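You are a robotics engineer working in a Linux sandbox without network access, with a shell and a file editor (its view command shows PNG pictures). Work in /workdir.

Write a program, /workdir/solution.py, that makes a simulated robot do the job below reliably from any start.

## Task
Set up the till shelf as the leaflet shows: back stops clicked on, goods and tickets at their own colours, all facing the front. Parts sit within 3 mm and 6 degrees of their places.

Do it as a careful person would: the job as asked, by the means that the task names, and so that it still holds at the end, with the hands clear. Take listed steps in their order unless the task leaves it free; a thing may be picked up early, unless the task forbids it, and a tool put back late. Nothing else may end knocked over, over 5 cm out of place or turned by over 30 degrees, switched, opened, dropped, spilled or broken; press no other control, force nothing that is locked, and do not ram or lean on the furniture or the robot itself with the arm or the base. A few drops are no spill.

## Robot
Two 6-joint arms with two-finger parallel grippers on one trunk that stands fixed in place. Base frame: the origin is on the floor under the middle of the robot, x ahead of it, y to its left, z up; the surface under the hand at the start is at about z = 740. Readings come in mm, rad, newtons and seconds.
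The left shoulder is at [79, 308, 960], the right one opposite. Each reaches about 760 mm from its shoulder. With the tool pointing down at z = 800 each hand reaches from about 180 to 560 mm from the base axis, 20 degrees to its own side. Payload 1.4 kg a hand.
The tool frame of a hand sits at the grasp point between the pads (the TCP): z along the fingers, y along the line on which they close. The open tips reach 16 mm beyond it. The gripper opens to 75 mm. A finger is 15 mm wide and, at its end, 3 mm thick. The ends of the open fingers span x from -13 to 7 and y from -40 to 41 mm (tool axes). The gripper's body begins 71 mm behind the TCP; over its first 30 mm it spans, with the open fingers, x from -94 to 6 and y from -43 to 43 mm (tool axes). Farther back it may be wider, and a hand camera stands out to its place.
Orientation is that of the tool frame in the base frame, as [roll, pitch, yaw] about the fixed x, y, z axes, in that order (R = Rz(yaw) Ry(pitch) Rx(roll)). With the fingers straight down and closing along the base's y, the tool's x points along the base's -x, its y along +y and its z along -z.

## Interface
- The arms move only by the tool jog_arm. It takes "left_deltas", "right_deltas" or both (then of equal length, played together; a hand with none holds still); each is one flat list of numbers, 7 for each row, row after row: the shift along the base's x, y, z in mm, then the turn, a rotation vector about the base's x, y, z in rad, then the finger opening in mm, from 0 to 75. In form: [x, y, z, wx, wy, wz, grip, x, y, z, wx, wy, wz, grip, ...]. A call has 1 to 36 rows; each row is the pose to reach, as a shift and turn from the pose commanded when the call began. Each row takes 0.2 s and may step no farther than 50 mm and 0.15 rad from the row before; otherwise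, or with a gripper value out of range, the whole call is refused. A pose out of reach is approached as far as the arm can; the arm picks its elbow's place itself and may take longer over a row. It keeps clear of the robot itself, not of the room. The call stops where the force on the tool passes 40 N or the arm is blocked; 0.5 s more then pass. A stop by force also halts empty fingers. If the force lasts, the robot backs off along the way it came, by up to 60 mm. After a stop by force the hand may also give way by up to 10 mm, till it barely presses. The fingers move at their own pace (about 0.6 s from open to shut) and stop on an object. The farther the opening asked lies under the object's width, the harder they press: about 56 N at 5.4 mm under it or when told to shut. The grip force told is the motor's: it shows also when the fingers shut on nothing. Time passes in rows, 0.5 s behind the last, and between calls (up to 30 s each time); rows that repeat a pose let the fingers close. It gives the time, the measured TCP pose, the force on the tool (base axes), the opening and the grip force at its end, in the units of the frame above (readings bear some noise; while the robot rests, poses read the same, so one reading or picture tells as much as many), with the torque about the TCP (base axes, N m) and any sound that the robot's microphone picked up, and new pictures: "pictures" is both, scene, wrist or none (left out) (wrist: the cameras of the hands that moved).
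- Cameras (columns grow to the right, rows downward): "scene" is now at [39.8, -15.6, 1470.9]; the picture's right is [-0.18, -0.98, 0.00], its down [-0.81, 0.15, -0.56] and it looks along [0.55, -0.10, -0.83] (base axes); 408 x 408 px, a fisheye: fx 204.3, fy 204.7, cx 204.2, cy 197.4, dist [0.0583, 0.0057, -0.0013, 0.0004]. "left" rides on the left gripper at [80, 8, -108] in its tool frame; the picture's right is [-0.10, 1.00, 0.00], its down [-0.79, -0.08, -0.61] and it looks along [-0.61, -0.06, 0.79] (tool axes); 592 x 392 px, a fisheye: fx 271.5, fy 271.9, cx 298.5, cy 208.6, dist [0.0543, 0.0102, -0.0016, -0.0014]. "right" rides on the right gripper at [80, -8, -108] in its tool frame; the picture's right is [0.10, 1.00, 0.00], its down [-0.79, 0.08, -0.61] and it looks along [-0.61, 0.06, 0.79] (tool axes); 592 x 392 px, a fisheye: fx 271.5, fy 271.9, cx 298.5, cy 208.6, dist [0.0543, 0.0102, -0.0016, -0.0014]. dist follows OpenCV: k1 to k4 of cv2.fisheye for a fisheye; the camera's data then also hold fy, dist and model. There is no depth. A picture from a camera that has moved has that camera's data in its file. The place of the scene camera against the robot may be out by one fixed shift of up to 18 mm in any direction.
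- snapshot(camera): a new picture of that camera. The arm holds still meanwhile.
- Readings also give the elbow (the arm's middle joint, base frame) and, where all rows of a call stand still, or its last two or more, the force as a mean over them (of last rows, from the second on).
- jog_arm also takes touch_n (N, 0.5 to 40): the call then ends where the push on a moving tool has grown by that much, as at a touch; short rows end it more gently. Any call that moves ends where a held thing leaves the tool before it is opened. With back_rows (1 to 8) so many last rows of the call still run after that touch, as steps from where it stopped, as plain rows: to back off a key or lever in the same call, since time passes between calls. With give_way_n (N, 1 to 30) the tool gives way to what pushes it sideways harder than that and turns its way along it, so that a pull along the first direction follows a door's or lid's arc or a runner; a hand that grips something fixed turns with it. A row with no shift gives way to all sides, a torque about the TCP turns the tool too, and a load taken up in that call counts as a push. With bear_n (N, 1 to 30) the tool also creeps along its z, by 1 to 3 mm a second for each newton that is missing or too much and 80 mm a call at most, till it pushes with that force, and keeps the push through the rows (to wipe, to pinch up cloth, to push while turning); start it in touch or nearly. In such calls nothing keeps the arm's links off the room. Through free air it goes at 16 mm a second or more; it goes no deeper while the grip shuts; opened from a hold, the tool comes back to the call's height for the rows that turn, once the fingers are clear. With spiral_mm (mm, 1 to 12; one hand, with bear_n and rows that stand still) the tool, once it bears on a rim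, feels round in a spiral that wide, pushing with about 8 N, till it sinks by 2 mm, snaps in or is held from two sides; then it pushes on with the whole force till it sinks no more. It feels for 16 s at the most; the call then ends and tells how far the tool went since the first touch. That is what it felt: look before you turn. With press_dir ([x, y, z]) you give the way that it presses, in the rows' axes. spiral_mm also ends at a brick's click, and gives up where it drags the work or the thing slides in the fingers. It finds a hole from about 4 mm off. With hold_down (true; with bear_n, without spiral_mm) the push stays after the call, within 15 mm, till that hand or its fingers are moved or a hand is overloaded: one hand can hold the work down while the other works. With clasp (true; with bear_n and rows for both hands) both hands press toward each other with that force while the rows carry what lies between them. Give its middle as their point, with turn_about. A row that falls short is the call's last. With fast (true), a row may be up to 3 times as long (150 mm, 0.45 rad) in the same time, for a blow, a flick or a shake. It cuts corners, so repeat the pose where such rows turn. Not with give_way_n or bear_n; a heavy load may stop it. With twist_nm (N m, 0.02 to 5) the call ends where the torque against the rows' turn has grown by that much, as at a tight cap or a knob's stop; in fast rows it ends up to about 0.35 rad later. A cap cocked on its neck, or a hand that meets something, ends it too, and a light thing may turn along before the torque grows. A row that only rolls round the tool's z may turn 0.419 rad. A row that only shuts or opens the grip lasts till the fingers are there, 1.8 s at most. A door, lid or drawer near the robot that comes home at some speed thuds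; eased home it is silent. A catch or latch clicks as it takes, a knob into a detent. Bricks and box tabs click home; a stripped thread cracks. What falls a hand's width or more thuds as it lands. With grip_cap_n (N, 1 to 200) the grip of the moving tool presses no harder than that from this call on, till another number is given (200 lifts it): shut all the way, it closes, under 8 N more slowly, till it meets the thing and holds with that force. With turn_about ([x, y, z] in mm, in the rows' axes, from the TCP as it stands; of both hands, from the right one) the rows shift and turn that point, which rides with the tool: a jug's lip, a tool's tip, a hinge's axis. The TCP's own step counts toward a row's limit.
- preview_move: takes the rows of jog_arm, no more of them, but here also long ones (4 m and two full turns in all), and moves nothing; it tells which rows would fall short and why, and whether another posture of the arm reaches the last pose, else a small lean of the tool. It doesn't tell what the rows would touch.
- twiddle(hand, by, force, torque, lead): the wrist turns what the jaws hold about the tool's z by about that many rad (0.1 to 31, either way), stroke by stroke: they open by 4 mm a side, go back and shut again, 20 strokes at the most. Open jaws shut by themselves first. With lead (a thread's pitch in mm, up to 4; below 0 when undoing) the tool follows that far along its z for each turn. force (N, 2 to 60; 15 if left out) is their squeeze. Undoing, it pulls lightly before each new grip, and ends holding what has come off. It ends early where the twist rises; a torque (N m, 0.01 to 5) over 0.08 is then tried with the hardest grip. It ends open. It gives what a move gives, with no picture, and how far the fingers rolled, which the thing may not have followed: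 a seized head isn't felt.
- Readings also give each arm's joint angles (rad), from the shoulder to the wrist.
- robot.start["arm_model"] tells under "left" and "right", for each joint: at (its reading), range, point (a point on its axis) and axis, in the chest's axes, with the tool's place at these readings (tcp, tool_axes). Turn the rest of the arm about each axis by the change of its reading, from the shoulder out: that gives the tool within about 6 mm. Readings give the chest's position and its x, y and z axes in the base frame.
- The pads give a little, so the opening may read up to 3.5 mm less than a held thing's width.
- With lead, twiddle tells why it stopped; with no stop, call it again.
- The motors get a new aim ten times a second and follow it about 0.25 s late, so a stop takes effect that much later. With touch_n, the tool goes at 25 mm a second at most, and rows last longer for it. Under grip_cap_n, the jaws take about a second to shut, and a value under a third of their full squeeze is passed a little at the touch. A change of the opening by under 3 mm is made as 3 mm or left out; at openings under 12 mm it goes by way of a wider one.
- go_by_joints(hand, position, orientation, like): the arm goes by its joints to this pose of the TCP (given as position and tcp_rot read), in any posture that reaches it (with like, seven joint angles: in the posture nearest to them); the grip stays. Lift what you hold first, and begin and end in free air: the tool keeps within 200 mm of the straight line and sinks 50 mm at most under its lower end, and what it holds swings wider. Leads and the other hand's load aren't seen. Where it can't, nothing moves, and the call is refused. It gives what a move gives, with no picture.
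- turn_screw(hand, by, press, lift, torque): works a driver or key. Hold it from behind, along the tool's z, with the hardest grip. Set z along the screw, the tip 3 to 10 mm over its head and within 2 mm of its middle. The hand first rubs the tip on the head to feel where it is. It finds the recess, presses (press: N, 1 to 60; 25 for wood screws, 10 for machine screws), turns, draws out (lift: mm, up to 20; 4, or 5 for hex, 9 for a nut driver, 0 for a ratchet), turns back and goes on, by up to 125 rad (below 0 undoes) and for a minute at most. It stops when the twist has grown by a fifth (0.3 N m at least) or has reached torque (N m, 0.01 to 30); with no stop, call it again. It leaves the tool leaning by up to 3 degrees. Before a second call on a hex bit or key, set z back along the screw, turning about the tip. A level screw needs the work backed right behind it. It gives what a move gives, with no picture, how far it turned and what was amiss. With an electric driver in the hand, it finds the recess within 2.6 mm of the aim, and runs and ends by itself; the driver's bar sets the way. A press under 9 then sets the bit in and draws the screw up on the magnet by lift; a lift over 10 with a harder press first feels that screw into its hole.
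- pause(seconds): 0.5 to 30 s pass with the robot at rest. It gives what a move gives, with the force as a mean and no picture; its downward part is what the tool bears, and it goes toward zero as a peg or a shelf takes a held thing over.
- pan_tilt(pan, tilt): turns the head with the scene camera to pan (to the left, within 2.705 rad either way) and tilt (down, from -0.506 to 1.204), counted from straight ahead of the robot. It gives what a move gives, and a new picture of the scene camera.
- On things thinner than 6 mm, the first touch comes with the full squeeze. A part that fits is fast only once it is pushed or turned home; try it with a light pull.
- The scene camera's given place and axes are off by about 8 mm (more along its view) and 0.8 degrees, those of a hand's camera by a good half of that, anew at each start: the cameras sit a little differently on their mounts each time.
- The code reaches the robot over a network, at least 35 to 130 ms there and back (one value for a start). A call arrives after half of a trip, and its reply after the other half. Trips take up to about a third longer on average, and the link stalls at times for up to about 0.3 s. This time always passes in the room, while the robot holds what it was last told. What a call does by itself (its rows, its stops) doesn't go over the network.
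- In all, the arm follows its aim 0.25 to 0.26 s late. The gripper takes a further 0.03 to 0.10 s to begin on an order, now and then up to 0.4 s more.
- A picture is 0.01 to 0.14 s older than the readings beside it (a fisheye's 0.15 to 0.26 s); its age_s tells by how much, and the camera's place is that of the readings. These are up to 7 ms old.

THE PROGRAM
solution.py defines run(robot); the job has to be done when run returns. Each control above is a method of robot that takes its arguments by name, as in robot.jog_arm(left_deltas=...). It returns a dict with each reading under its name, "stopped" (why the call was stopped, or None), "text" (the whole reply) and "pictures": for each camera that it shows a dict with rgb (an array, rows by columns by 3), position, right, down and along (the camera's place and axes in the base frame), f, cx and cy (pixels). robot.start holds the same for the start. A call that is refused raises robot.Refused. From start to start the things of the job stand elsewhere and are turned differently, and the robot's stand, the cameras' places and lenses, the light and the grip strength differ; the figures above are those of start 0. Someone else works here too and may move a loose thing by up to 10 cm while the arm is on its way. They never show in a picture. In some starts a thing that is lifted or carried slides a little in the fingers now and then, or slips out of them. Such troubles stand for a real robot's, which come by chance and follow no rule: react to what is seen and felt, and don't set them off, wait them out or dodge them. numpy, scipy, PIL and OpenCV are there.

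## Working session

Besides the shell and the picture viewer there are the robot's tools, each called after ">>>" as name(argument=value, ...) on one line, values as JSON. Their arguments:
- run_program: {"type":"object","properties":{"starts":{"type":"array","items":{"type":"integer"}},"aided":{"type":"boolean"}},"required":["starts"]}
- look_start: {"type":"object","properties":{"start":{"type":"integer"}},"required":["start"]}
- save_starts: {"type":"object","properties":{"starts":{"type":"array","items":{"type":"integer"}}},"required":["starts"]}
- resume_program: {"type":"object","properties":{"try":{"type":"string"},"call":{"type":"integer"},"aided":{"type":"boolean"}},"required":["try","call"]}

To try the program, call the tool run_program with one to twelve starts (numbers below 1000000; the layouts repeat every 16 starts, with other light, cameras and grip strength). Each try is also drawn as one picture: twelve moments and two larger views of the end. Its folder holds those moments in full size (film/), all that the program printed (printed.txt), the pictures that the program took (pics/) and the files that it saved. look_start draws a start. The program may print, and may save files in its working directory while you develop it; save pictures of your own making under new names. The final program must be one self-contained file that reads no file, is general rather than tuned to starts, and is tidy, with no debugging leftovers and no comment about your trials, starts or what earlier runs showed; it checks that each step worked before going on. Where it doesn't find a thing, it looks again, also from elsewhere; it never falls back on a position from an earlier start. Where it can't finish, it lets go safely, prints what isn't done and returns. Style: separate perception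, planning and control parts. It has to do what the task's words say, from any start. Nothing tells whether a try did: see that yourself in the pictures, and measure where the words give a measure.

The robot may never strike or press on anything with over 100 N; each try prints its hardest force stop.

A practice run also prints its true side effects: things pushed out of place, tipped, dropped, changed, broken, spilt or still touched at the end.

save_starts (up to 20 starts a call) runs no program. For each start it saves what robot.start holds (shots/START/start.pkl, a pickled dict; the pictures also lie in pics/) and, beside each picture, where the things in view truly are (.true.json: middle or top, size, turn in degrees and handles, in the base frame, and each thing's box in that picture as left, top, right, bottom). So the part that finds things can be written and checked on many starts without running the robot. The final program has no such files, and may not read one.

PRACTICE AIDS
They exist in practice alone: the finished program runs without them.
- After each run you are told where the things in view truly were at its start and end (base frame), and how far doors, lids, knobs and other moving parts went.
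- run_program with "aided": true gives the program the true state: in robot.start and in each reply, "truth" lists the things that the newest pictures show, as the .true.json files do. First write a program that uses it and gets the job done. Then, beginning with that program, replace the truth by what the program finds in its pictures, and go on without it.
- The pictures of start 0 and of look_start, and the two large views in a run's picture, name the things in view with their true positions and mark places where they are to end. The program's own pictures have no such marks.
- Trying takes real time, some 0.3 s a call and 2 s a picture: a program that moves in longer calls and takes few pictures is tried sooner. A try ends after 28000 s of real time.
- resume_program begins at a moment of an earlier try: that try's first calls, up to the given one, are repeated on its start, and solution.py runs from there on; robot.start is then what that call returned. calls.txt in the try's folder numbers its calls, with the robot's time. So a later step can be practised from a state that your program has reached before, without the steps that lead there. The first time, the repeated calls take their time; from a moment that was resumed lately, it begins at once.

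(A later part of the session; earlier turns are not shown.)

View /workdir/tmp/a.png

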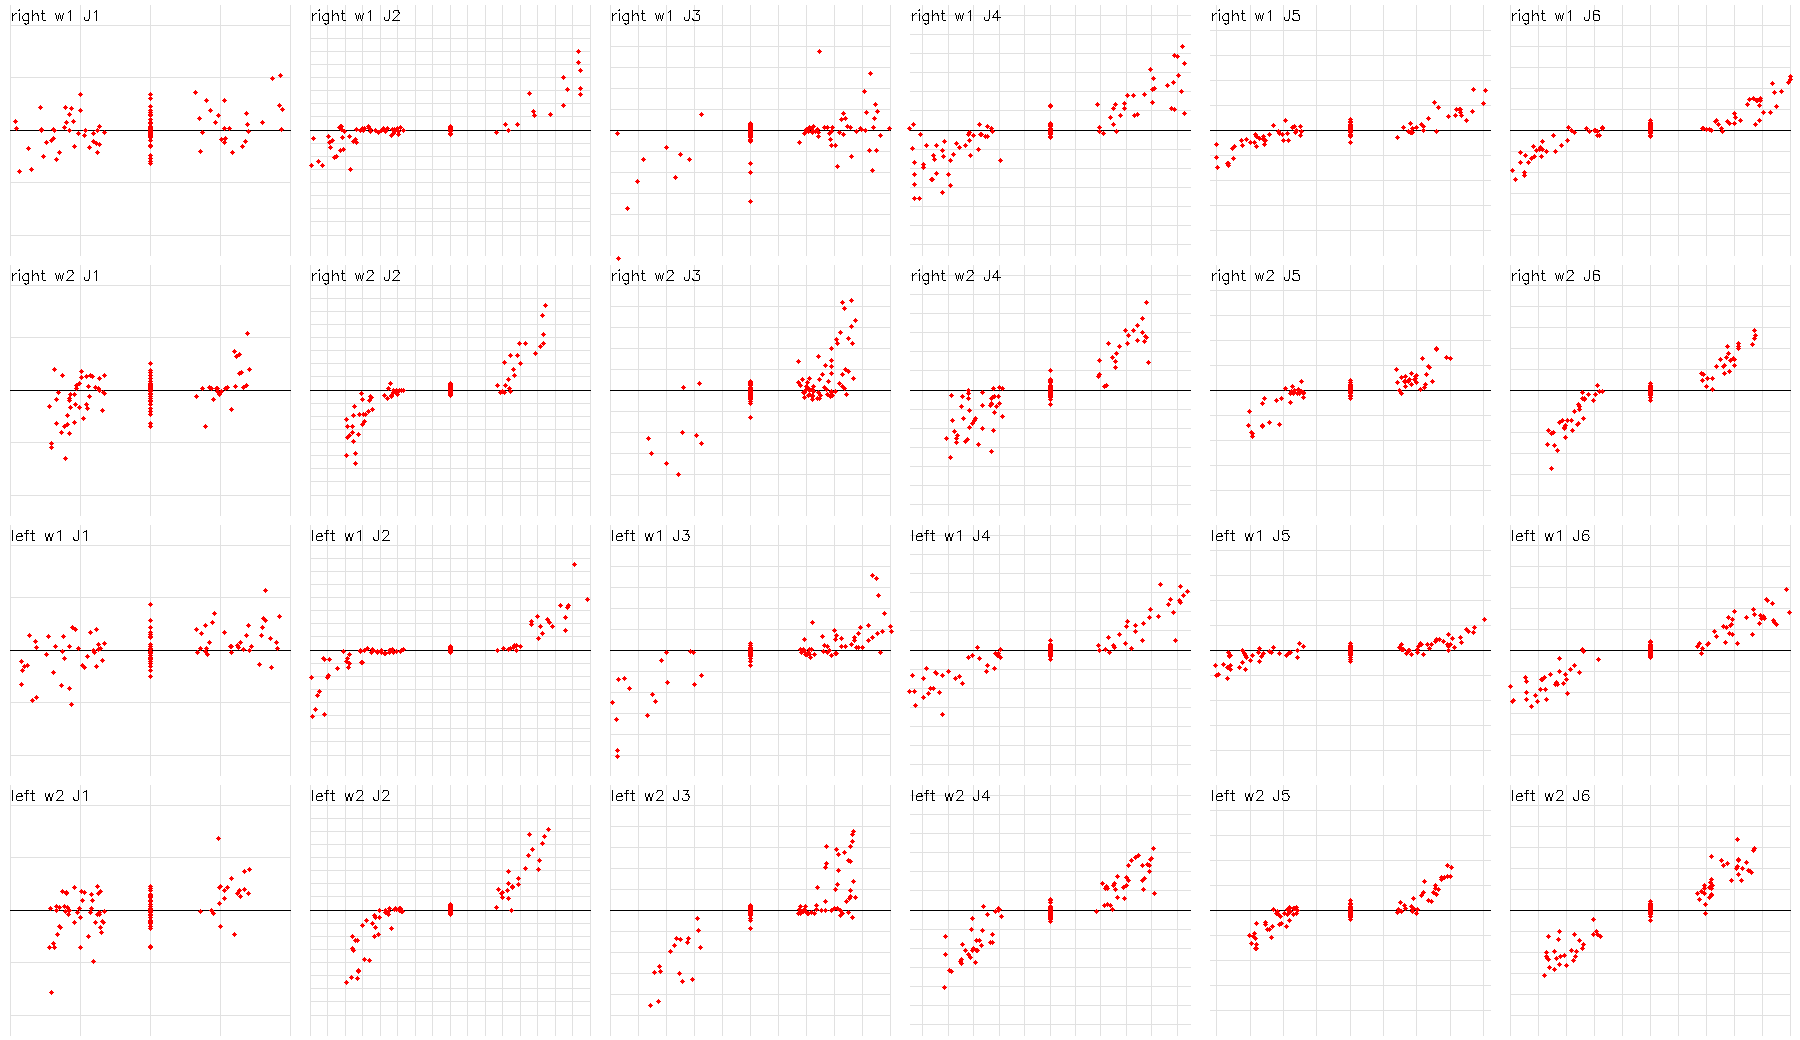

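```bash
cd /workdir && ls -la . src tmp runs | head -120 && cat build.py dev.py util.py
```

```text
.:
total 116
drwxr-xr-x  8 agent agent  4096 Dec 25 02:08 .
drwxr-xr-x 22 root  root   4096 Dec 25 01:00 ..
-rw-r--r--  1 agent agent   403 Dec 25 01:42 build.py
-rw-r--r--  1 agent agent  3111 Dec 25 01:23 bundle.py
-rw-r--r--  1 agent agent   883 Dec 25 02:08 dev.py
-rw-r--r--  1 agent agent  1341 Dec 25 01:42 exp1.py
-rw-r--r--  1 agent agent  1931 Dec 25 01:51 exp2.py
-rw-r--r--  1 agent agent  1709 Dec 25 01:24 explore_head.py
-rw-r--r--  1 agent agent  2536 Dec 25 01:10 kin.py
-rw-r--r--  1 agent agent   827 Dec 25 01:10 kin0.py
-rw-r--r--  1 agent agent  4048 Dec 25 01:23 models0.py
-rw-r--r--  1 agent agent   654 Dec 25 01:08 mont.py
-rw-r--r--  1 agent agent  3697 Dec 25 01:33 parts0.py
drwxr-xr-x  2 agent agent  4096 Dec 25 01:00 pics
drwxr-xr-x  8 agent agent  4096 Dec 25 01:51 runs
drwxr-xr-x 18 agent agent  4096 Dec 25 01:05 shots
-rw-r--r--  1 agent agent   452 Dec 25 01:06 show_truth.py
-rw-r--r--  1 agent agent 25944 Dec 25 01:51 solution.py
drwxr-xr-x  2 agent agent  4096 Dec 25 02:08 src
drwxr-xr-x  3 agent agent  4096 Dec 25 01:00 start0
drwxr-xr-x  2 agent agent  4096 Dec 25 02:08 tmp
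-rw-r--r--  1 agent agent  2354 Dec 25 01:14 util.py

runs:
total 32
drwxr-xr-x 8 agent agent 4096 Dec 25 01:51 .
drwxr-xr-x 8 agent agent 4096 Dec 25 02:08 ..
drwxr-xr-x 3 agent agent 4096 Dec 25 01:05 002_start1
drwxr-xr-x 4 agent agent 4096 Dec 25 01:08 003_start0
drwxr-xr-x 4 agent agent 4096 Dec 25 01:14 004_start0
drwxr-xr-x 4 agent agent 4096 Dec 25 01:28 005_start0
drwxr-xr-x 4 agent agent 4096 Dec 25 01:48 006_start0
drwxr-xr-x 4 agent agent 4096 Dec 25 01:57 007_start0

src:
total 52
drwxr-xr-x 2 agent agent  4096 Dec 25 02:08 .
drwxr-xr-x 8 agent agent  4096 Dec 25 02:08 ..
-rw-r--r-- 1 agent agent  6293 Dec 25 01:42 a_geometry.py
-rw-r--r-- 1 agent agent  5065 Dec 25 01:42 b_models.py
-rw-r--r-- 1 agent agent  9289 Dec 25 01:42 c_vision.py
-rw-r--r-- 1 agent agent 11338 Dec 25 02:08 c_vision2.py
-rw-r--r-- 1 agent agent  3358 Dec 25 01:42 d_kinematics.py

tmp:
total 3232
drwxr-xr-x 2 agent agent    4096 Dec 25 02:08 .
drwxr-xr-x 8 agent agent    4096 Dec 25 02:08 ..
-rw-r--r-- 1 agent agent  227472 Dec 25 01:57 a.png
-rw-r--r-- 1 agent agent 2604920 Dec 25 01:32 b.png
-rw-r--r-- 1 agent agent     645 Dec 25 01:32 c.py
-rw-r--r-- 1 agent agent    5520 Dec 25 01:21 cams.pkl
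-rw-r--r-- 1 agent agent     997 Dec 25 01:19 colours.py
-rw-r--r-- 1 agent agent  350141 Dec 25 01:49 e1.pkl
-rw-r--r-- 1 agent agent    5733 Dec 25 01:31 fing.pkl
-rw-r--r-- 1 agent agent    6395 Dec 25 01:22 shelf.pkl
-rw-r--r-- 1 agent agent    6587 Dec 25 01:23 shelf2.pkl
-rw-r--r-- 1 agent agent    1145 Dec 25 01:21 t1.py
-rw-r--r-- 1 agent agent    1465 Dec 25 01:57 t10.py
-rw-r--r-- 1 agent agent    1226 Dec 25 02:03 t11.py
-rw-r--r-- 1 agent agent    2077 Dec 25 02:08 t12.py
-rw-r--r-- 1 agent agent     987 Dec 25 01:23 t2.py
-rw-r--r-- 1 agent agent    1315 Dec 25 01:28 t3.py
-rw-r--r-- 1 agent agent    3550 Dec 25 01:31 t4.py
-rw-r--r-- 1 agent agent     807 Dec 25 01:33 t5.py
-rw-r--r-- 1 agent agent     887 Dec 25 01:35 t6.py
-rw-r--r-- 1 agent agent     803 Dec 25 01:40 t7.py
-rw-r--r-- 1 agent agent    1087 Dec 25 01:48 t8.py
-rw-r--r-- 1 agent agent     751 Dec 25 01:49 t9.py
-rw-r--r-- 1 agent agent    8682 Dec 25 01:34 wc.pkl
-rw-r--r-- 1 agent agent   11453 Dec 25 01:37 world.pkl
import glob,sys
def source(extra=(),only=None):
    fs=[f for f in sorted(glob.glob('/workdir/src/*.py')) if only is None or f.split('/')[-1][0] in only]
    return '\n\n\n'.join(open(f).read().strip('\n') for f in fs+list(extra))+'\n'
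if __name__=='__main__':
    a=sys.argv[1:]; only=None
    if a and a[0].startswith('-'): only=a.pop(0)[1:]
    open('/workdir/solution.py','w').write(source(a,only))
import os; os.environ.setdefault('OMP_NUM_THREADS','1'); os.environ.setdefault('OPENBLAS_NUM_THREADS','1')
import sys,pickle,json,time,glob; sys.path.insert(0,'/workdir')
import build,util
exec(compile(build.source(),'SRC','exec'))
np.set_printoptions(precision=1,suppress=True,linewidth=170)
def draw(view,sc=2,box=None,flip=True,things=None):
    pic=view.picture; im=cv2.resize(pic.rgb,None,fx=sc,fy=sc,interpolation=cv2.INTER_CUBIC)
    for t in things or view.traced():
        o=view.outline(t,1.5 if sc>2 else 2.5); px,_=o.seen(pic,inverse(view.camera)@t.place)
        for q,cr in zip(px,o.before==o.behind):
            cv2.circle(im,tuple(np.rint(((q+.5)*sc-.5)*16).astype(int)),8,(0,255,255) if cr else (255,0,0) if view.lacks(t) else (255,255,0),-1,cv2.LINE_AA,4)
    if box: im=im[box[1]*sc:box[3]*sc,box[0]*sc:box[2]*sc]
    return im[::-1,::-1].copy() if flip else im
import json, numpy as np, cv2
from PIL import Image
def load(f):
    f=f.replace('.png','')
    c=json.load(open(f+'.json')); c={k:(np.array(v) if isinstance(v,list) else v) for k,v in c.items()}
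    c['rgb']=np.array(Image.open(f+'.png').convert('RGB')); return c
def camR(c):
    M=np.c_[c['right'],c['down'],c['along']]; u,_,v=np.linalg.svd(M); return u@v
def proj_cam(c,P):
    r=np.hypot(P[...,0],P[...,1])+1e-9; th=np.arctan2(r,P[...,2]); k=c['dist']; t2=th*th
    d=th*(1+t2*(k[0]+t2*(k[1]+t2*(k[2]+t2*k[3]))))/r
    return np.stack([c['f']*d*P[...,0]+c['cx'],c['fy']*d*P[...,1]+c['cy']],-1)
def proj(c,P): return proj_cam(c,(np.asarray(P,float)-c['position'])@camR(c))
def ray_cam(c,uv):
    uv=np.asarray(uv,float); x=(uv[...,0]-c['cx'])/c['f']; y=(uv[...,1]-c['cy'])/c['fy']; d=np.hypot(x,y)+1e-12; th=d.copy(); k=c['dist']
    for _ in range(12):
        t2=th*th; th=d/(1+t2*(k[0]+t2*(k[1]+t2*(k[2]+t2*k[3]))))
    return np.stack([np.sin(th)*x/d,np.sin(th)*y/d,np.cos(th)],-1)
def ray(c,uv): return ray_cam(c,uv)@camR(c).T
def ortho(c,O,U,V,w,h,s):
    a,b=np.meshgrid(np.arange(int(w*s))/s,np.arange(int(h*s))/s)
    P=np.asarray(O,float)+a[...,None]*np.asarray(U,float)+b[...,None]*np.asarray(V,float)
    m=proj(c,P).astype(np.float32); return cv2.remap(c['rgb'],m[...,0],m[...,1],cv2.INTER_CUBIC)
def crop(f,x0,y0,x1,y1,s,rot=True,grid=20):
    im=np.array(Image.open(f).convert('RGB'))
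    xs=np.arange(x0,x1,1/s); ys=np.arange(y0,y1,1/s)
    if rot: xs=xs[::-1]; ys=ys[::-1]
    X,Y=np.meshgrid(xs,ys); o=cv2.remap(im,X.astype(np.float32),Y.astype(np.float32),cv2.INTER_CUBIC)
    if grid:
        for x in range(int(np.ceil(x0/grid))*grid,x1,grid):
            i=int(np.argmin(abs(xs-x))); cv2.line(o,(i,0),(i,8),(255,255,0)); cv2.putText(o,str(x),(i-12,20),0,.4,(255,255,0))
        for y in range(int(np.ceil(y0/grid))*grid,y1,grid):
            i=int(np.argmin(abs(ys-y))); cv2.line(o,(0,i),(8,i),(255,255,0)); cv2.putText(o,str(y),(10,i+4),0,.4,(255,255,0))
    return o
def save(ims,f,cols=None):
    if not isinstance(ims,list): ims=[ims]
    cols=cols or len(ims); w=max(i.shape[1] for i in ims); h=max(i.shape[0] for i in ims)
    W=np.zeros((h*((len(ims)+cols-1)//cols),w*cols,3),np.uint8)
    for k,i in enumerate(ims): W[h*(k//cols):h*(k//cols)+i.shape[0],w*(k%cols):w*(k%cols)+i.shape[1]]=i
    Image.fromarray(W).save(f)
```

```bash
cd /workdir && cat src/a_geometry.py src/b_models.py
```

```text
"""Sets up the till shelf: dividers, back stops, two rows of goods, price tickets.

Units are mm, rad, N and s. A pose is a 4 x 4 matrix. The parts of this file are
geometry, models of the things, perception, planning, control and the job itself.
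"""
import itertools

import cv2
import numpy as np
from scipy.spatial import ConvexHull
from scipy.spatial.transform import Rotation

DEG = np.pi / 180


# ======================================================================================
# Geometry
# ======================================================================================

def turn(vector):
    return Rotation.from_rotvec(np.asarray(vector, float)).as_matrix()


def turn_vector(matrix):
    return Rotation.from_matrix(matrix[:3, :3]).as_rotvec()


def pose(position=(0, 0, 0), rotation=None):
    result = np.eye(4)
    result[:3, 3] = position
    if rotation is not None:
        result[:3, :3] = rotation
    return result


def upright(x, y, z, yaw=0.0):
    return pose((x, y, z), turn((0, 0, yaw)))


def inverse(frame):
    return pose(-frame[:3, :3].T @ frame[:3, 3], frame[:3, :3].T)


def apply(frame, points):
    return np.asarray(points, float) @ frame[:3, :3].T + frame[:3, 3]


def shifted(frame, shift):
    return pose(frame[:3, 3] + shift, frame[:3, :3])


def nudged(frame, twist):
    """The frame shifted by twist[:3] and turned about its origin by twist[3:], in outer axes."""
    return pose(frame[:3, 3] + twist[:3], turn(twist[3:]) @ frame[:3, :3])


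def difference(frame, reference):
    """The twist that nudges the reference onto the frame."""
    return np.r_[frame[:3, 3] - reference[:3, 3], turn_vector(frame[:3, :3] @ reference[:3, :3].T)]


def yaw_of(frame):
    return np.arctan2(frame[1, 0] - frame[0, 1], frame[0, 0] + frame[1, 1])


def lean_of(frame):
    return np.arccos(np.clip(frame[2, 2], -1, 1))


def norm(vector):
    return float(np.linalg.norm(vector))


def unit(vectors):
    return vectors / np.maximum(np.linalg.norm(vectors, axis=-1, keepdims=True), 1e-12)


class Solid:
    """A convex solid of one colour. Its outline is used for fitting if it is traced."""

    def __init__(self, points, colour, traced=True):
        self.points, self.colour, self.traced = np.asarray(points, float), colour, traced
        hull = ConvexHull(self.points)
        scaled = hull.equations * [1, 1, 1, 0.02]
        face = np.argmax(np.abs(scaled[:, None] - scaled[None]).max(2) < 1e-4, 1)
        firsts, face = np.unique(face, return_inverse=True)
        self.normals, self.offsets = hull.equations[firsts, :3], hull.equations[firsts, 3]
        self.edges = np.array([(*np.delete(hull.simplices[i], k), face[i], face[j])
                               for i, row in enumerate(hull.neighbors) for k, j in enumerate(row)
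                               if face[i] < face[j]])
        self.low, self.high = self.points.min(0), self.points.max(0)


class Model:
    """A rigid thing made of convex solids."""

    def __init__(self, solids):
        self.solids = solids
        self.low = np.array([s.low for s in solids])
        self.high = np.array([s.high for s in solids])
        self.colours = np.array([s.colour for s in solids])
        self.points = np.vstack([s.points for s in solids])
        self.normals = np.vstack([s.normals for s in solids])
        self.offsets = np.concatenate([s.offsets for s in solids])
        first_point = np.cumsum([0] + [len(s.points) for s in solids])
        self.first_face = np.cumsum([0] + [len(s.offsets) for s in solids])
        self.edges = np.vstack([np.c_[s.edges[:, :2] + first_point[i], s.edges[:, 2:] + self.first_face[i],
                                      np.full(len(s.edges), i)] for i, s in enumerate(solids)])
        self.edges = self.edges[np.array([s.traced for s in solids])[self.edges[:, 4]]]
        self.sharp = np.sum(self.normals[self.edges[:, 2]] * self.normals[self.edges[:, 3]], 1) < np.cos(35 * DEG)
        self.centre = (self.low.min(0) + self.high.max(0)) / 2
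        self.radius = np.linalg.norm(self.points - self.centre, axis=1).max()

    def cast(self, origin, rays):
        """For each ray from the origin: how far it runs, and the solid that it meets."""
        depth, solid = np.full(len(rays), np.inf), np.full(len(rays), -1)
        to_centre = self.centre - origin
        near = np.flatnonzero(to_centre @ to_centre - np.maximum(rays @ to_centre, 0) ** 2 < self.radius ** 2)
        if not len(near):
            return depth, solid
        slope = (1 / np.where(np.abs(rays[near]) < 1e-9, 1e-9, rays[near])).astype(np.float32).T[:, None, :]
        a = (self.low - 0.01 - origin).astype(np.float32).T[:, :, None] * slope
        b = (self.high + 0.01 - origin).astype(np.float32).T[:, :, None] * slope
        boxed = np.maximum(np.minimum(a, b).max(0), 0) < np.maximum(a, b).min(0)
        for i in np.flatnonzero(boxed.any(1)):
            chosen, body = near[boxed[i]], self.solids[i]
            rate = rays[chosen] @ body.normals.T
            reach = -(body.normals @ origin + body.offsets) / np.where(np.abs(rate) < 1e-12, 1e-12, rate)
            entry = np.where(rate < 0, reach, -np.inf).max(1)
            hit = (entry > 0) & (entry < np.where(rate >= 0, reach, np.inf).min(1)) & (entry < depth[chosen])
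            depth[chosen[hit]], solid[chosen[hit]] = entry[hit], i
        return depth, solid

    def distance(self, points):
        """How far each point is from the model; below zero inside it."""
        outside = np.maximum(np.maximum(self.low[:, None] - points, points - self.high[:, None]), 0)
        by_planes = np.maximum.reduceat(points @ self.normals.T + self.offsets, self.first_face[:-1], axis=1).T
        by_boxes = np.linalg.norm(outside, axis=2)
        return np.where(by_planes > 0, np.maximum(by_planes, by_boxes), by_planes).min(0)


def block(x, y, z):
    return list(itertools.product(x, y, z))


def ring(half_x, half_y, z, count=28):
    angles = np.arange(count) * 2 * np.pi / count
    return list(np.c_[half_x * np.cos(angles), half_y * np.sin(angles), np.full(count, z)])


def front_arc(half_x, half_y, half_angle, heights, count=11):
    angles = np.linspace(-half_angle, half_angle, count)
    return [(-half_x * np.cos(a), half_y * np.sin(a), z) for z in heights for a in angles]
# ======================================================================================
# Models of the things. Each has its origin under its middle and its front toward -x.
# ======================================================================================

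WHITE, DARK, PINK, BLUE, GREEN, ORANGE, WOOD = range(7)
UNKNOWN, MASKED = -1, -2
COLOUR_NAMES = {PINK: 'pink', BLUE: 'blue', GREEN: 'green'}

DESK_Z = 740.0
FLOOR_Z = 23.8
COMB_X, COMB_TOP_Z = 74.8, 37.7
LIP_X, LIP_TOP_Z = 84.4, 41.9
WALL_Y, WALL_TOP_Z = 103.3, 68.8
POCKET_X, POCKET_FLOOR_Z, POCKET_TOP_Z = -92.3, 8.0, 19.9
PEG_HEIGHT = 10.0
LANE_Y = {PINK: 76.9, BLUE: 7.0, GREEN: -69.9}
PEG_X = {PINK: 41.8, BLUE: 13.8, GREEN: 17.7}
DIVIDER_Y = (49.0, -35.0)
RACK_Z = 8.0
DIVIDER_RACK_Y = (157.0, 203.0)
TICKET_RACK_X, TICKET_RACK_Y = (-75.0, -15.0, 45.0), 275.0
STOP_FRONT_X, STOP_SOCKET_X = -11.5, 1.3


def shelf_model():
    solids = [Solid(block((-86.7, 86.7), (-106.6, 106.6), (2.3, FLOOR_Z)), WHITE),
              Solid(block((-97.9, -86.7), (-106.6, 106.6), (2.3, POCKET_FLOOR_Z)), ORANGE)]
    for side in (-1, 1):
        comb = (side * COMB_X, side * LIP_X)
        solids += [Solid(block((-86.7, 86.7), (side * WALL_Y, side * 106.6), (FLOOR_Z, WALL_TOP_Z)), WHITE),
                   Solid(block((side * LIP_X, side * 86.7), (-WALL_Y, WALL_Y), (FLOOR_Z, LIP_TOP_Z)), WHITE)]
        solids += [Solid(block(comb, (y - 5.15, y + 5.15), (FLOOR_Z, 33.5))
                         + block(comb, (y - 3.4, y + 3.4), (COMB_TOP_Z,)), WHITE) for y in 14.0 * np.arange(-7, 8)]
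    for colour, stripe in ((PINK, (49.5, 102.3)), (BLUE, (-33.2, 46.9)), (GREEN, (-102.3, -35.8))):
        x, y = PEG_X[colour], LANE_Y[colour]
        solids += [Solid(block((-COMB_X, COMB_X), stripe, (FLOOR_Z - 1, FLOOR_Z + 0.1)), colour),
                   Solid(block((x - 6, x + 6), (y - 6, y + 6), (FLOOR_Z, FLOOR_Z + PEG_HEIGHT)), DARK)]
        for side in (-1, 1):
            outer, length = POCKET_X + side * 5.6, (y - 28, y + 28)
            solids += [Solid(block((outer, POCKET_X + side * 2.0), length, (POCKET_FLOOR_Z, 15.3))
                             + block((outer, POCKET_X + side * 3.5), length, (POCKET_TOP_Z,)), ORANGE),
                       Solid(block((POCKET_X - 3.5, POCKET_X + 3.5), (y + side * 25.4, y + side * 28),
                                   (POCKET_FLOOR_Z, POCKET_TOP_Z - 0.05)), ORANGE)]
    return Model(solids)


def racks_model():
    """The two wooden racks beside the shelf, in the shelf's frame."""
    shapes = [block((-95, 95), (141, 219), (0, RACK_Z)), block((-95, 58), (242, 308), (0, RACK_Z))]
    shapes += [block((-89.5, 89.5), (y - 7, y + 7), (RACK_Z, 28)) for y in DIVIDER_RACK_Y]
    shapes += [block((x - 7, x + 7), (244, 306), (RACK_Z, 21)) for x in TICKET_RACK_X]
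    return Model([Solid(shape, WOOD, traced=False) for shape in shapes])


def ticket_model(colour):
    return Model([Solid(block((-1.5, 1.5), (-24, 24), (0, 42)), colour),
                  Solid(block((-1.6, 0), (-21.5, 21.5), (12.8, 29.2)), WHITE)])


def bottle_model(colour, body, neck, cap, label):
    """Body and neck are (half depth, half width, top), the cap (radius, top), the label its two heights."""
    return Model([Solid(ring(*body[:2], 0) + ring(*body) + ring(*neck), colour),
                  Solid(ring(cap[0], cap[0], neck[2]) + ring(cap[0], *cap), WHITE),
                  Solid(front_arc(body[0] + 0.3, body[1] + 0.3, 55.2 * DEG, label), WHITE)])


def finger_shapes(opening, padding=0.0):
    """The two fingers in the tool's frame, each as a tip and a root."""
    shapes = []
    for side in (-1, 1):
        tip, kink, root = (block((x0 - padding, x1 + padding),
                                 (side * (opening / 2 - padding), side * (opening / 2 + thick + padding)), (z,))
                           for x0, x1, thick, z in ((-5.4, 6.8, 2.74, 16 + padding), (-25.5, 6.8, 7.43, -10.8),
                                                    (-56.7, 7.3, 26.6, -58)))
        root[1] = (root[1][0], side * (opening / 2 + 12 + padding), -58)
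        shapes += [tip + kink, kink + root]
    return shapes


SHELF, RACKS = shelf_model(), racks_model()
DIVIDER = Model([Solid(block((-83, 83), (-1.5, 1.5), (0, 28.5)) + block((-65.3, 65.3), (-1.5, 1.5), (55,)), DARK)])
BACK_STOP = Model([Solid(block((STOP_FRONT_X, -8.6), (-19.9, 19.9), (0, 68)), ORANGE),
                   Solid(block((-8.6, 11.2), (-10, 10), (0, 29.7)), ORANGE),
                   Solid(block((-8.6, 10.6), (-1.3, 1.3), (29.7,)) + block((-8.6,), (-1.3, 1.3), (51.4,)), ORANGE)])
GOODS = {
    PINK: bottle_model(PINK, (24.9, 24.9, 82.3), (13.9, 13.9, 98.2), (14.05, 121.5), (17.5, 68.2)),
    BLUE: Model([Solid(block((-17.9, 17.9), (-38.4, 38.4), (0, 91.6)), BLUE),
                 Solid(block((16.3, 17.9), (-24.9, 24.9), (91.6, 117.7)), BLUE),
                 Solid(block((-18, -17), (-31, 31), (18.1, 64.4)), WHITE)]),
    GREEN: bottle_model(GREEN, (18.6, 31.1, 85.9), (11.7, 15.6, 102.3), (11.95, 125.5), (15.3, 72.1)),
}
TICKETS = {colour: ticket_model(colour) for colour in LANE_Y}
```

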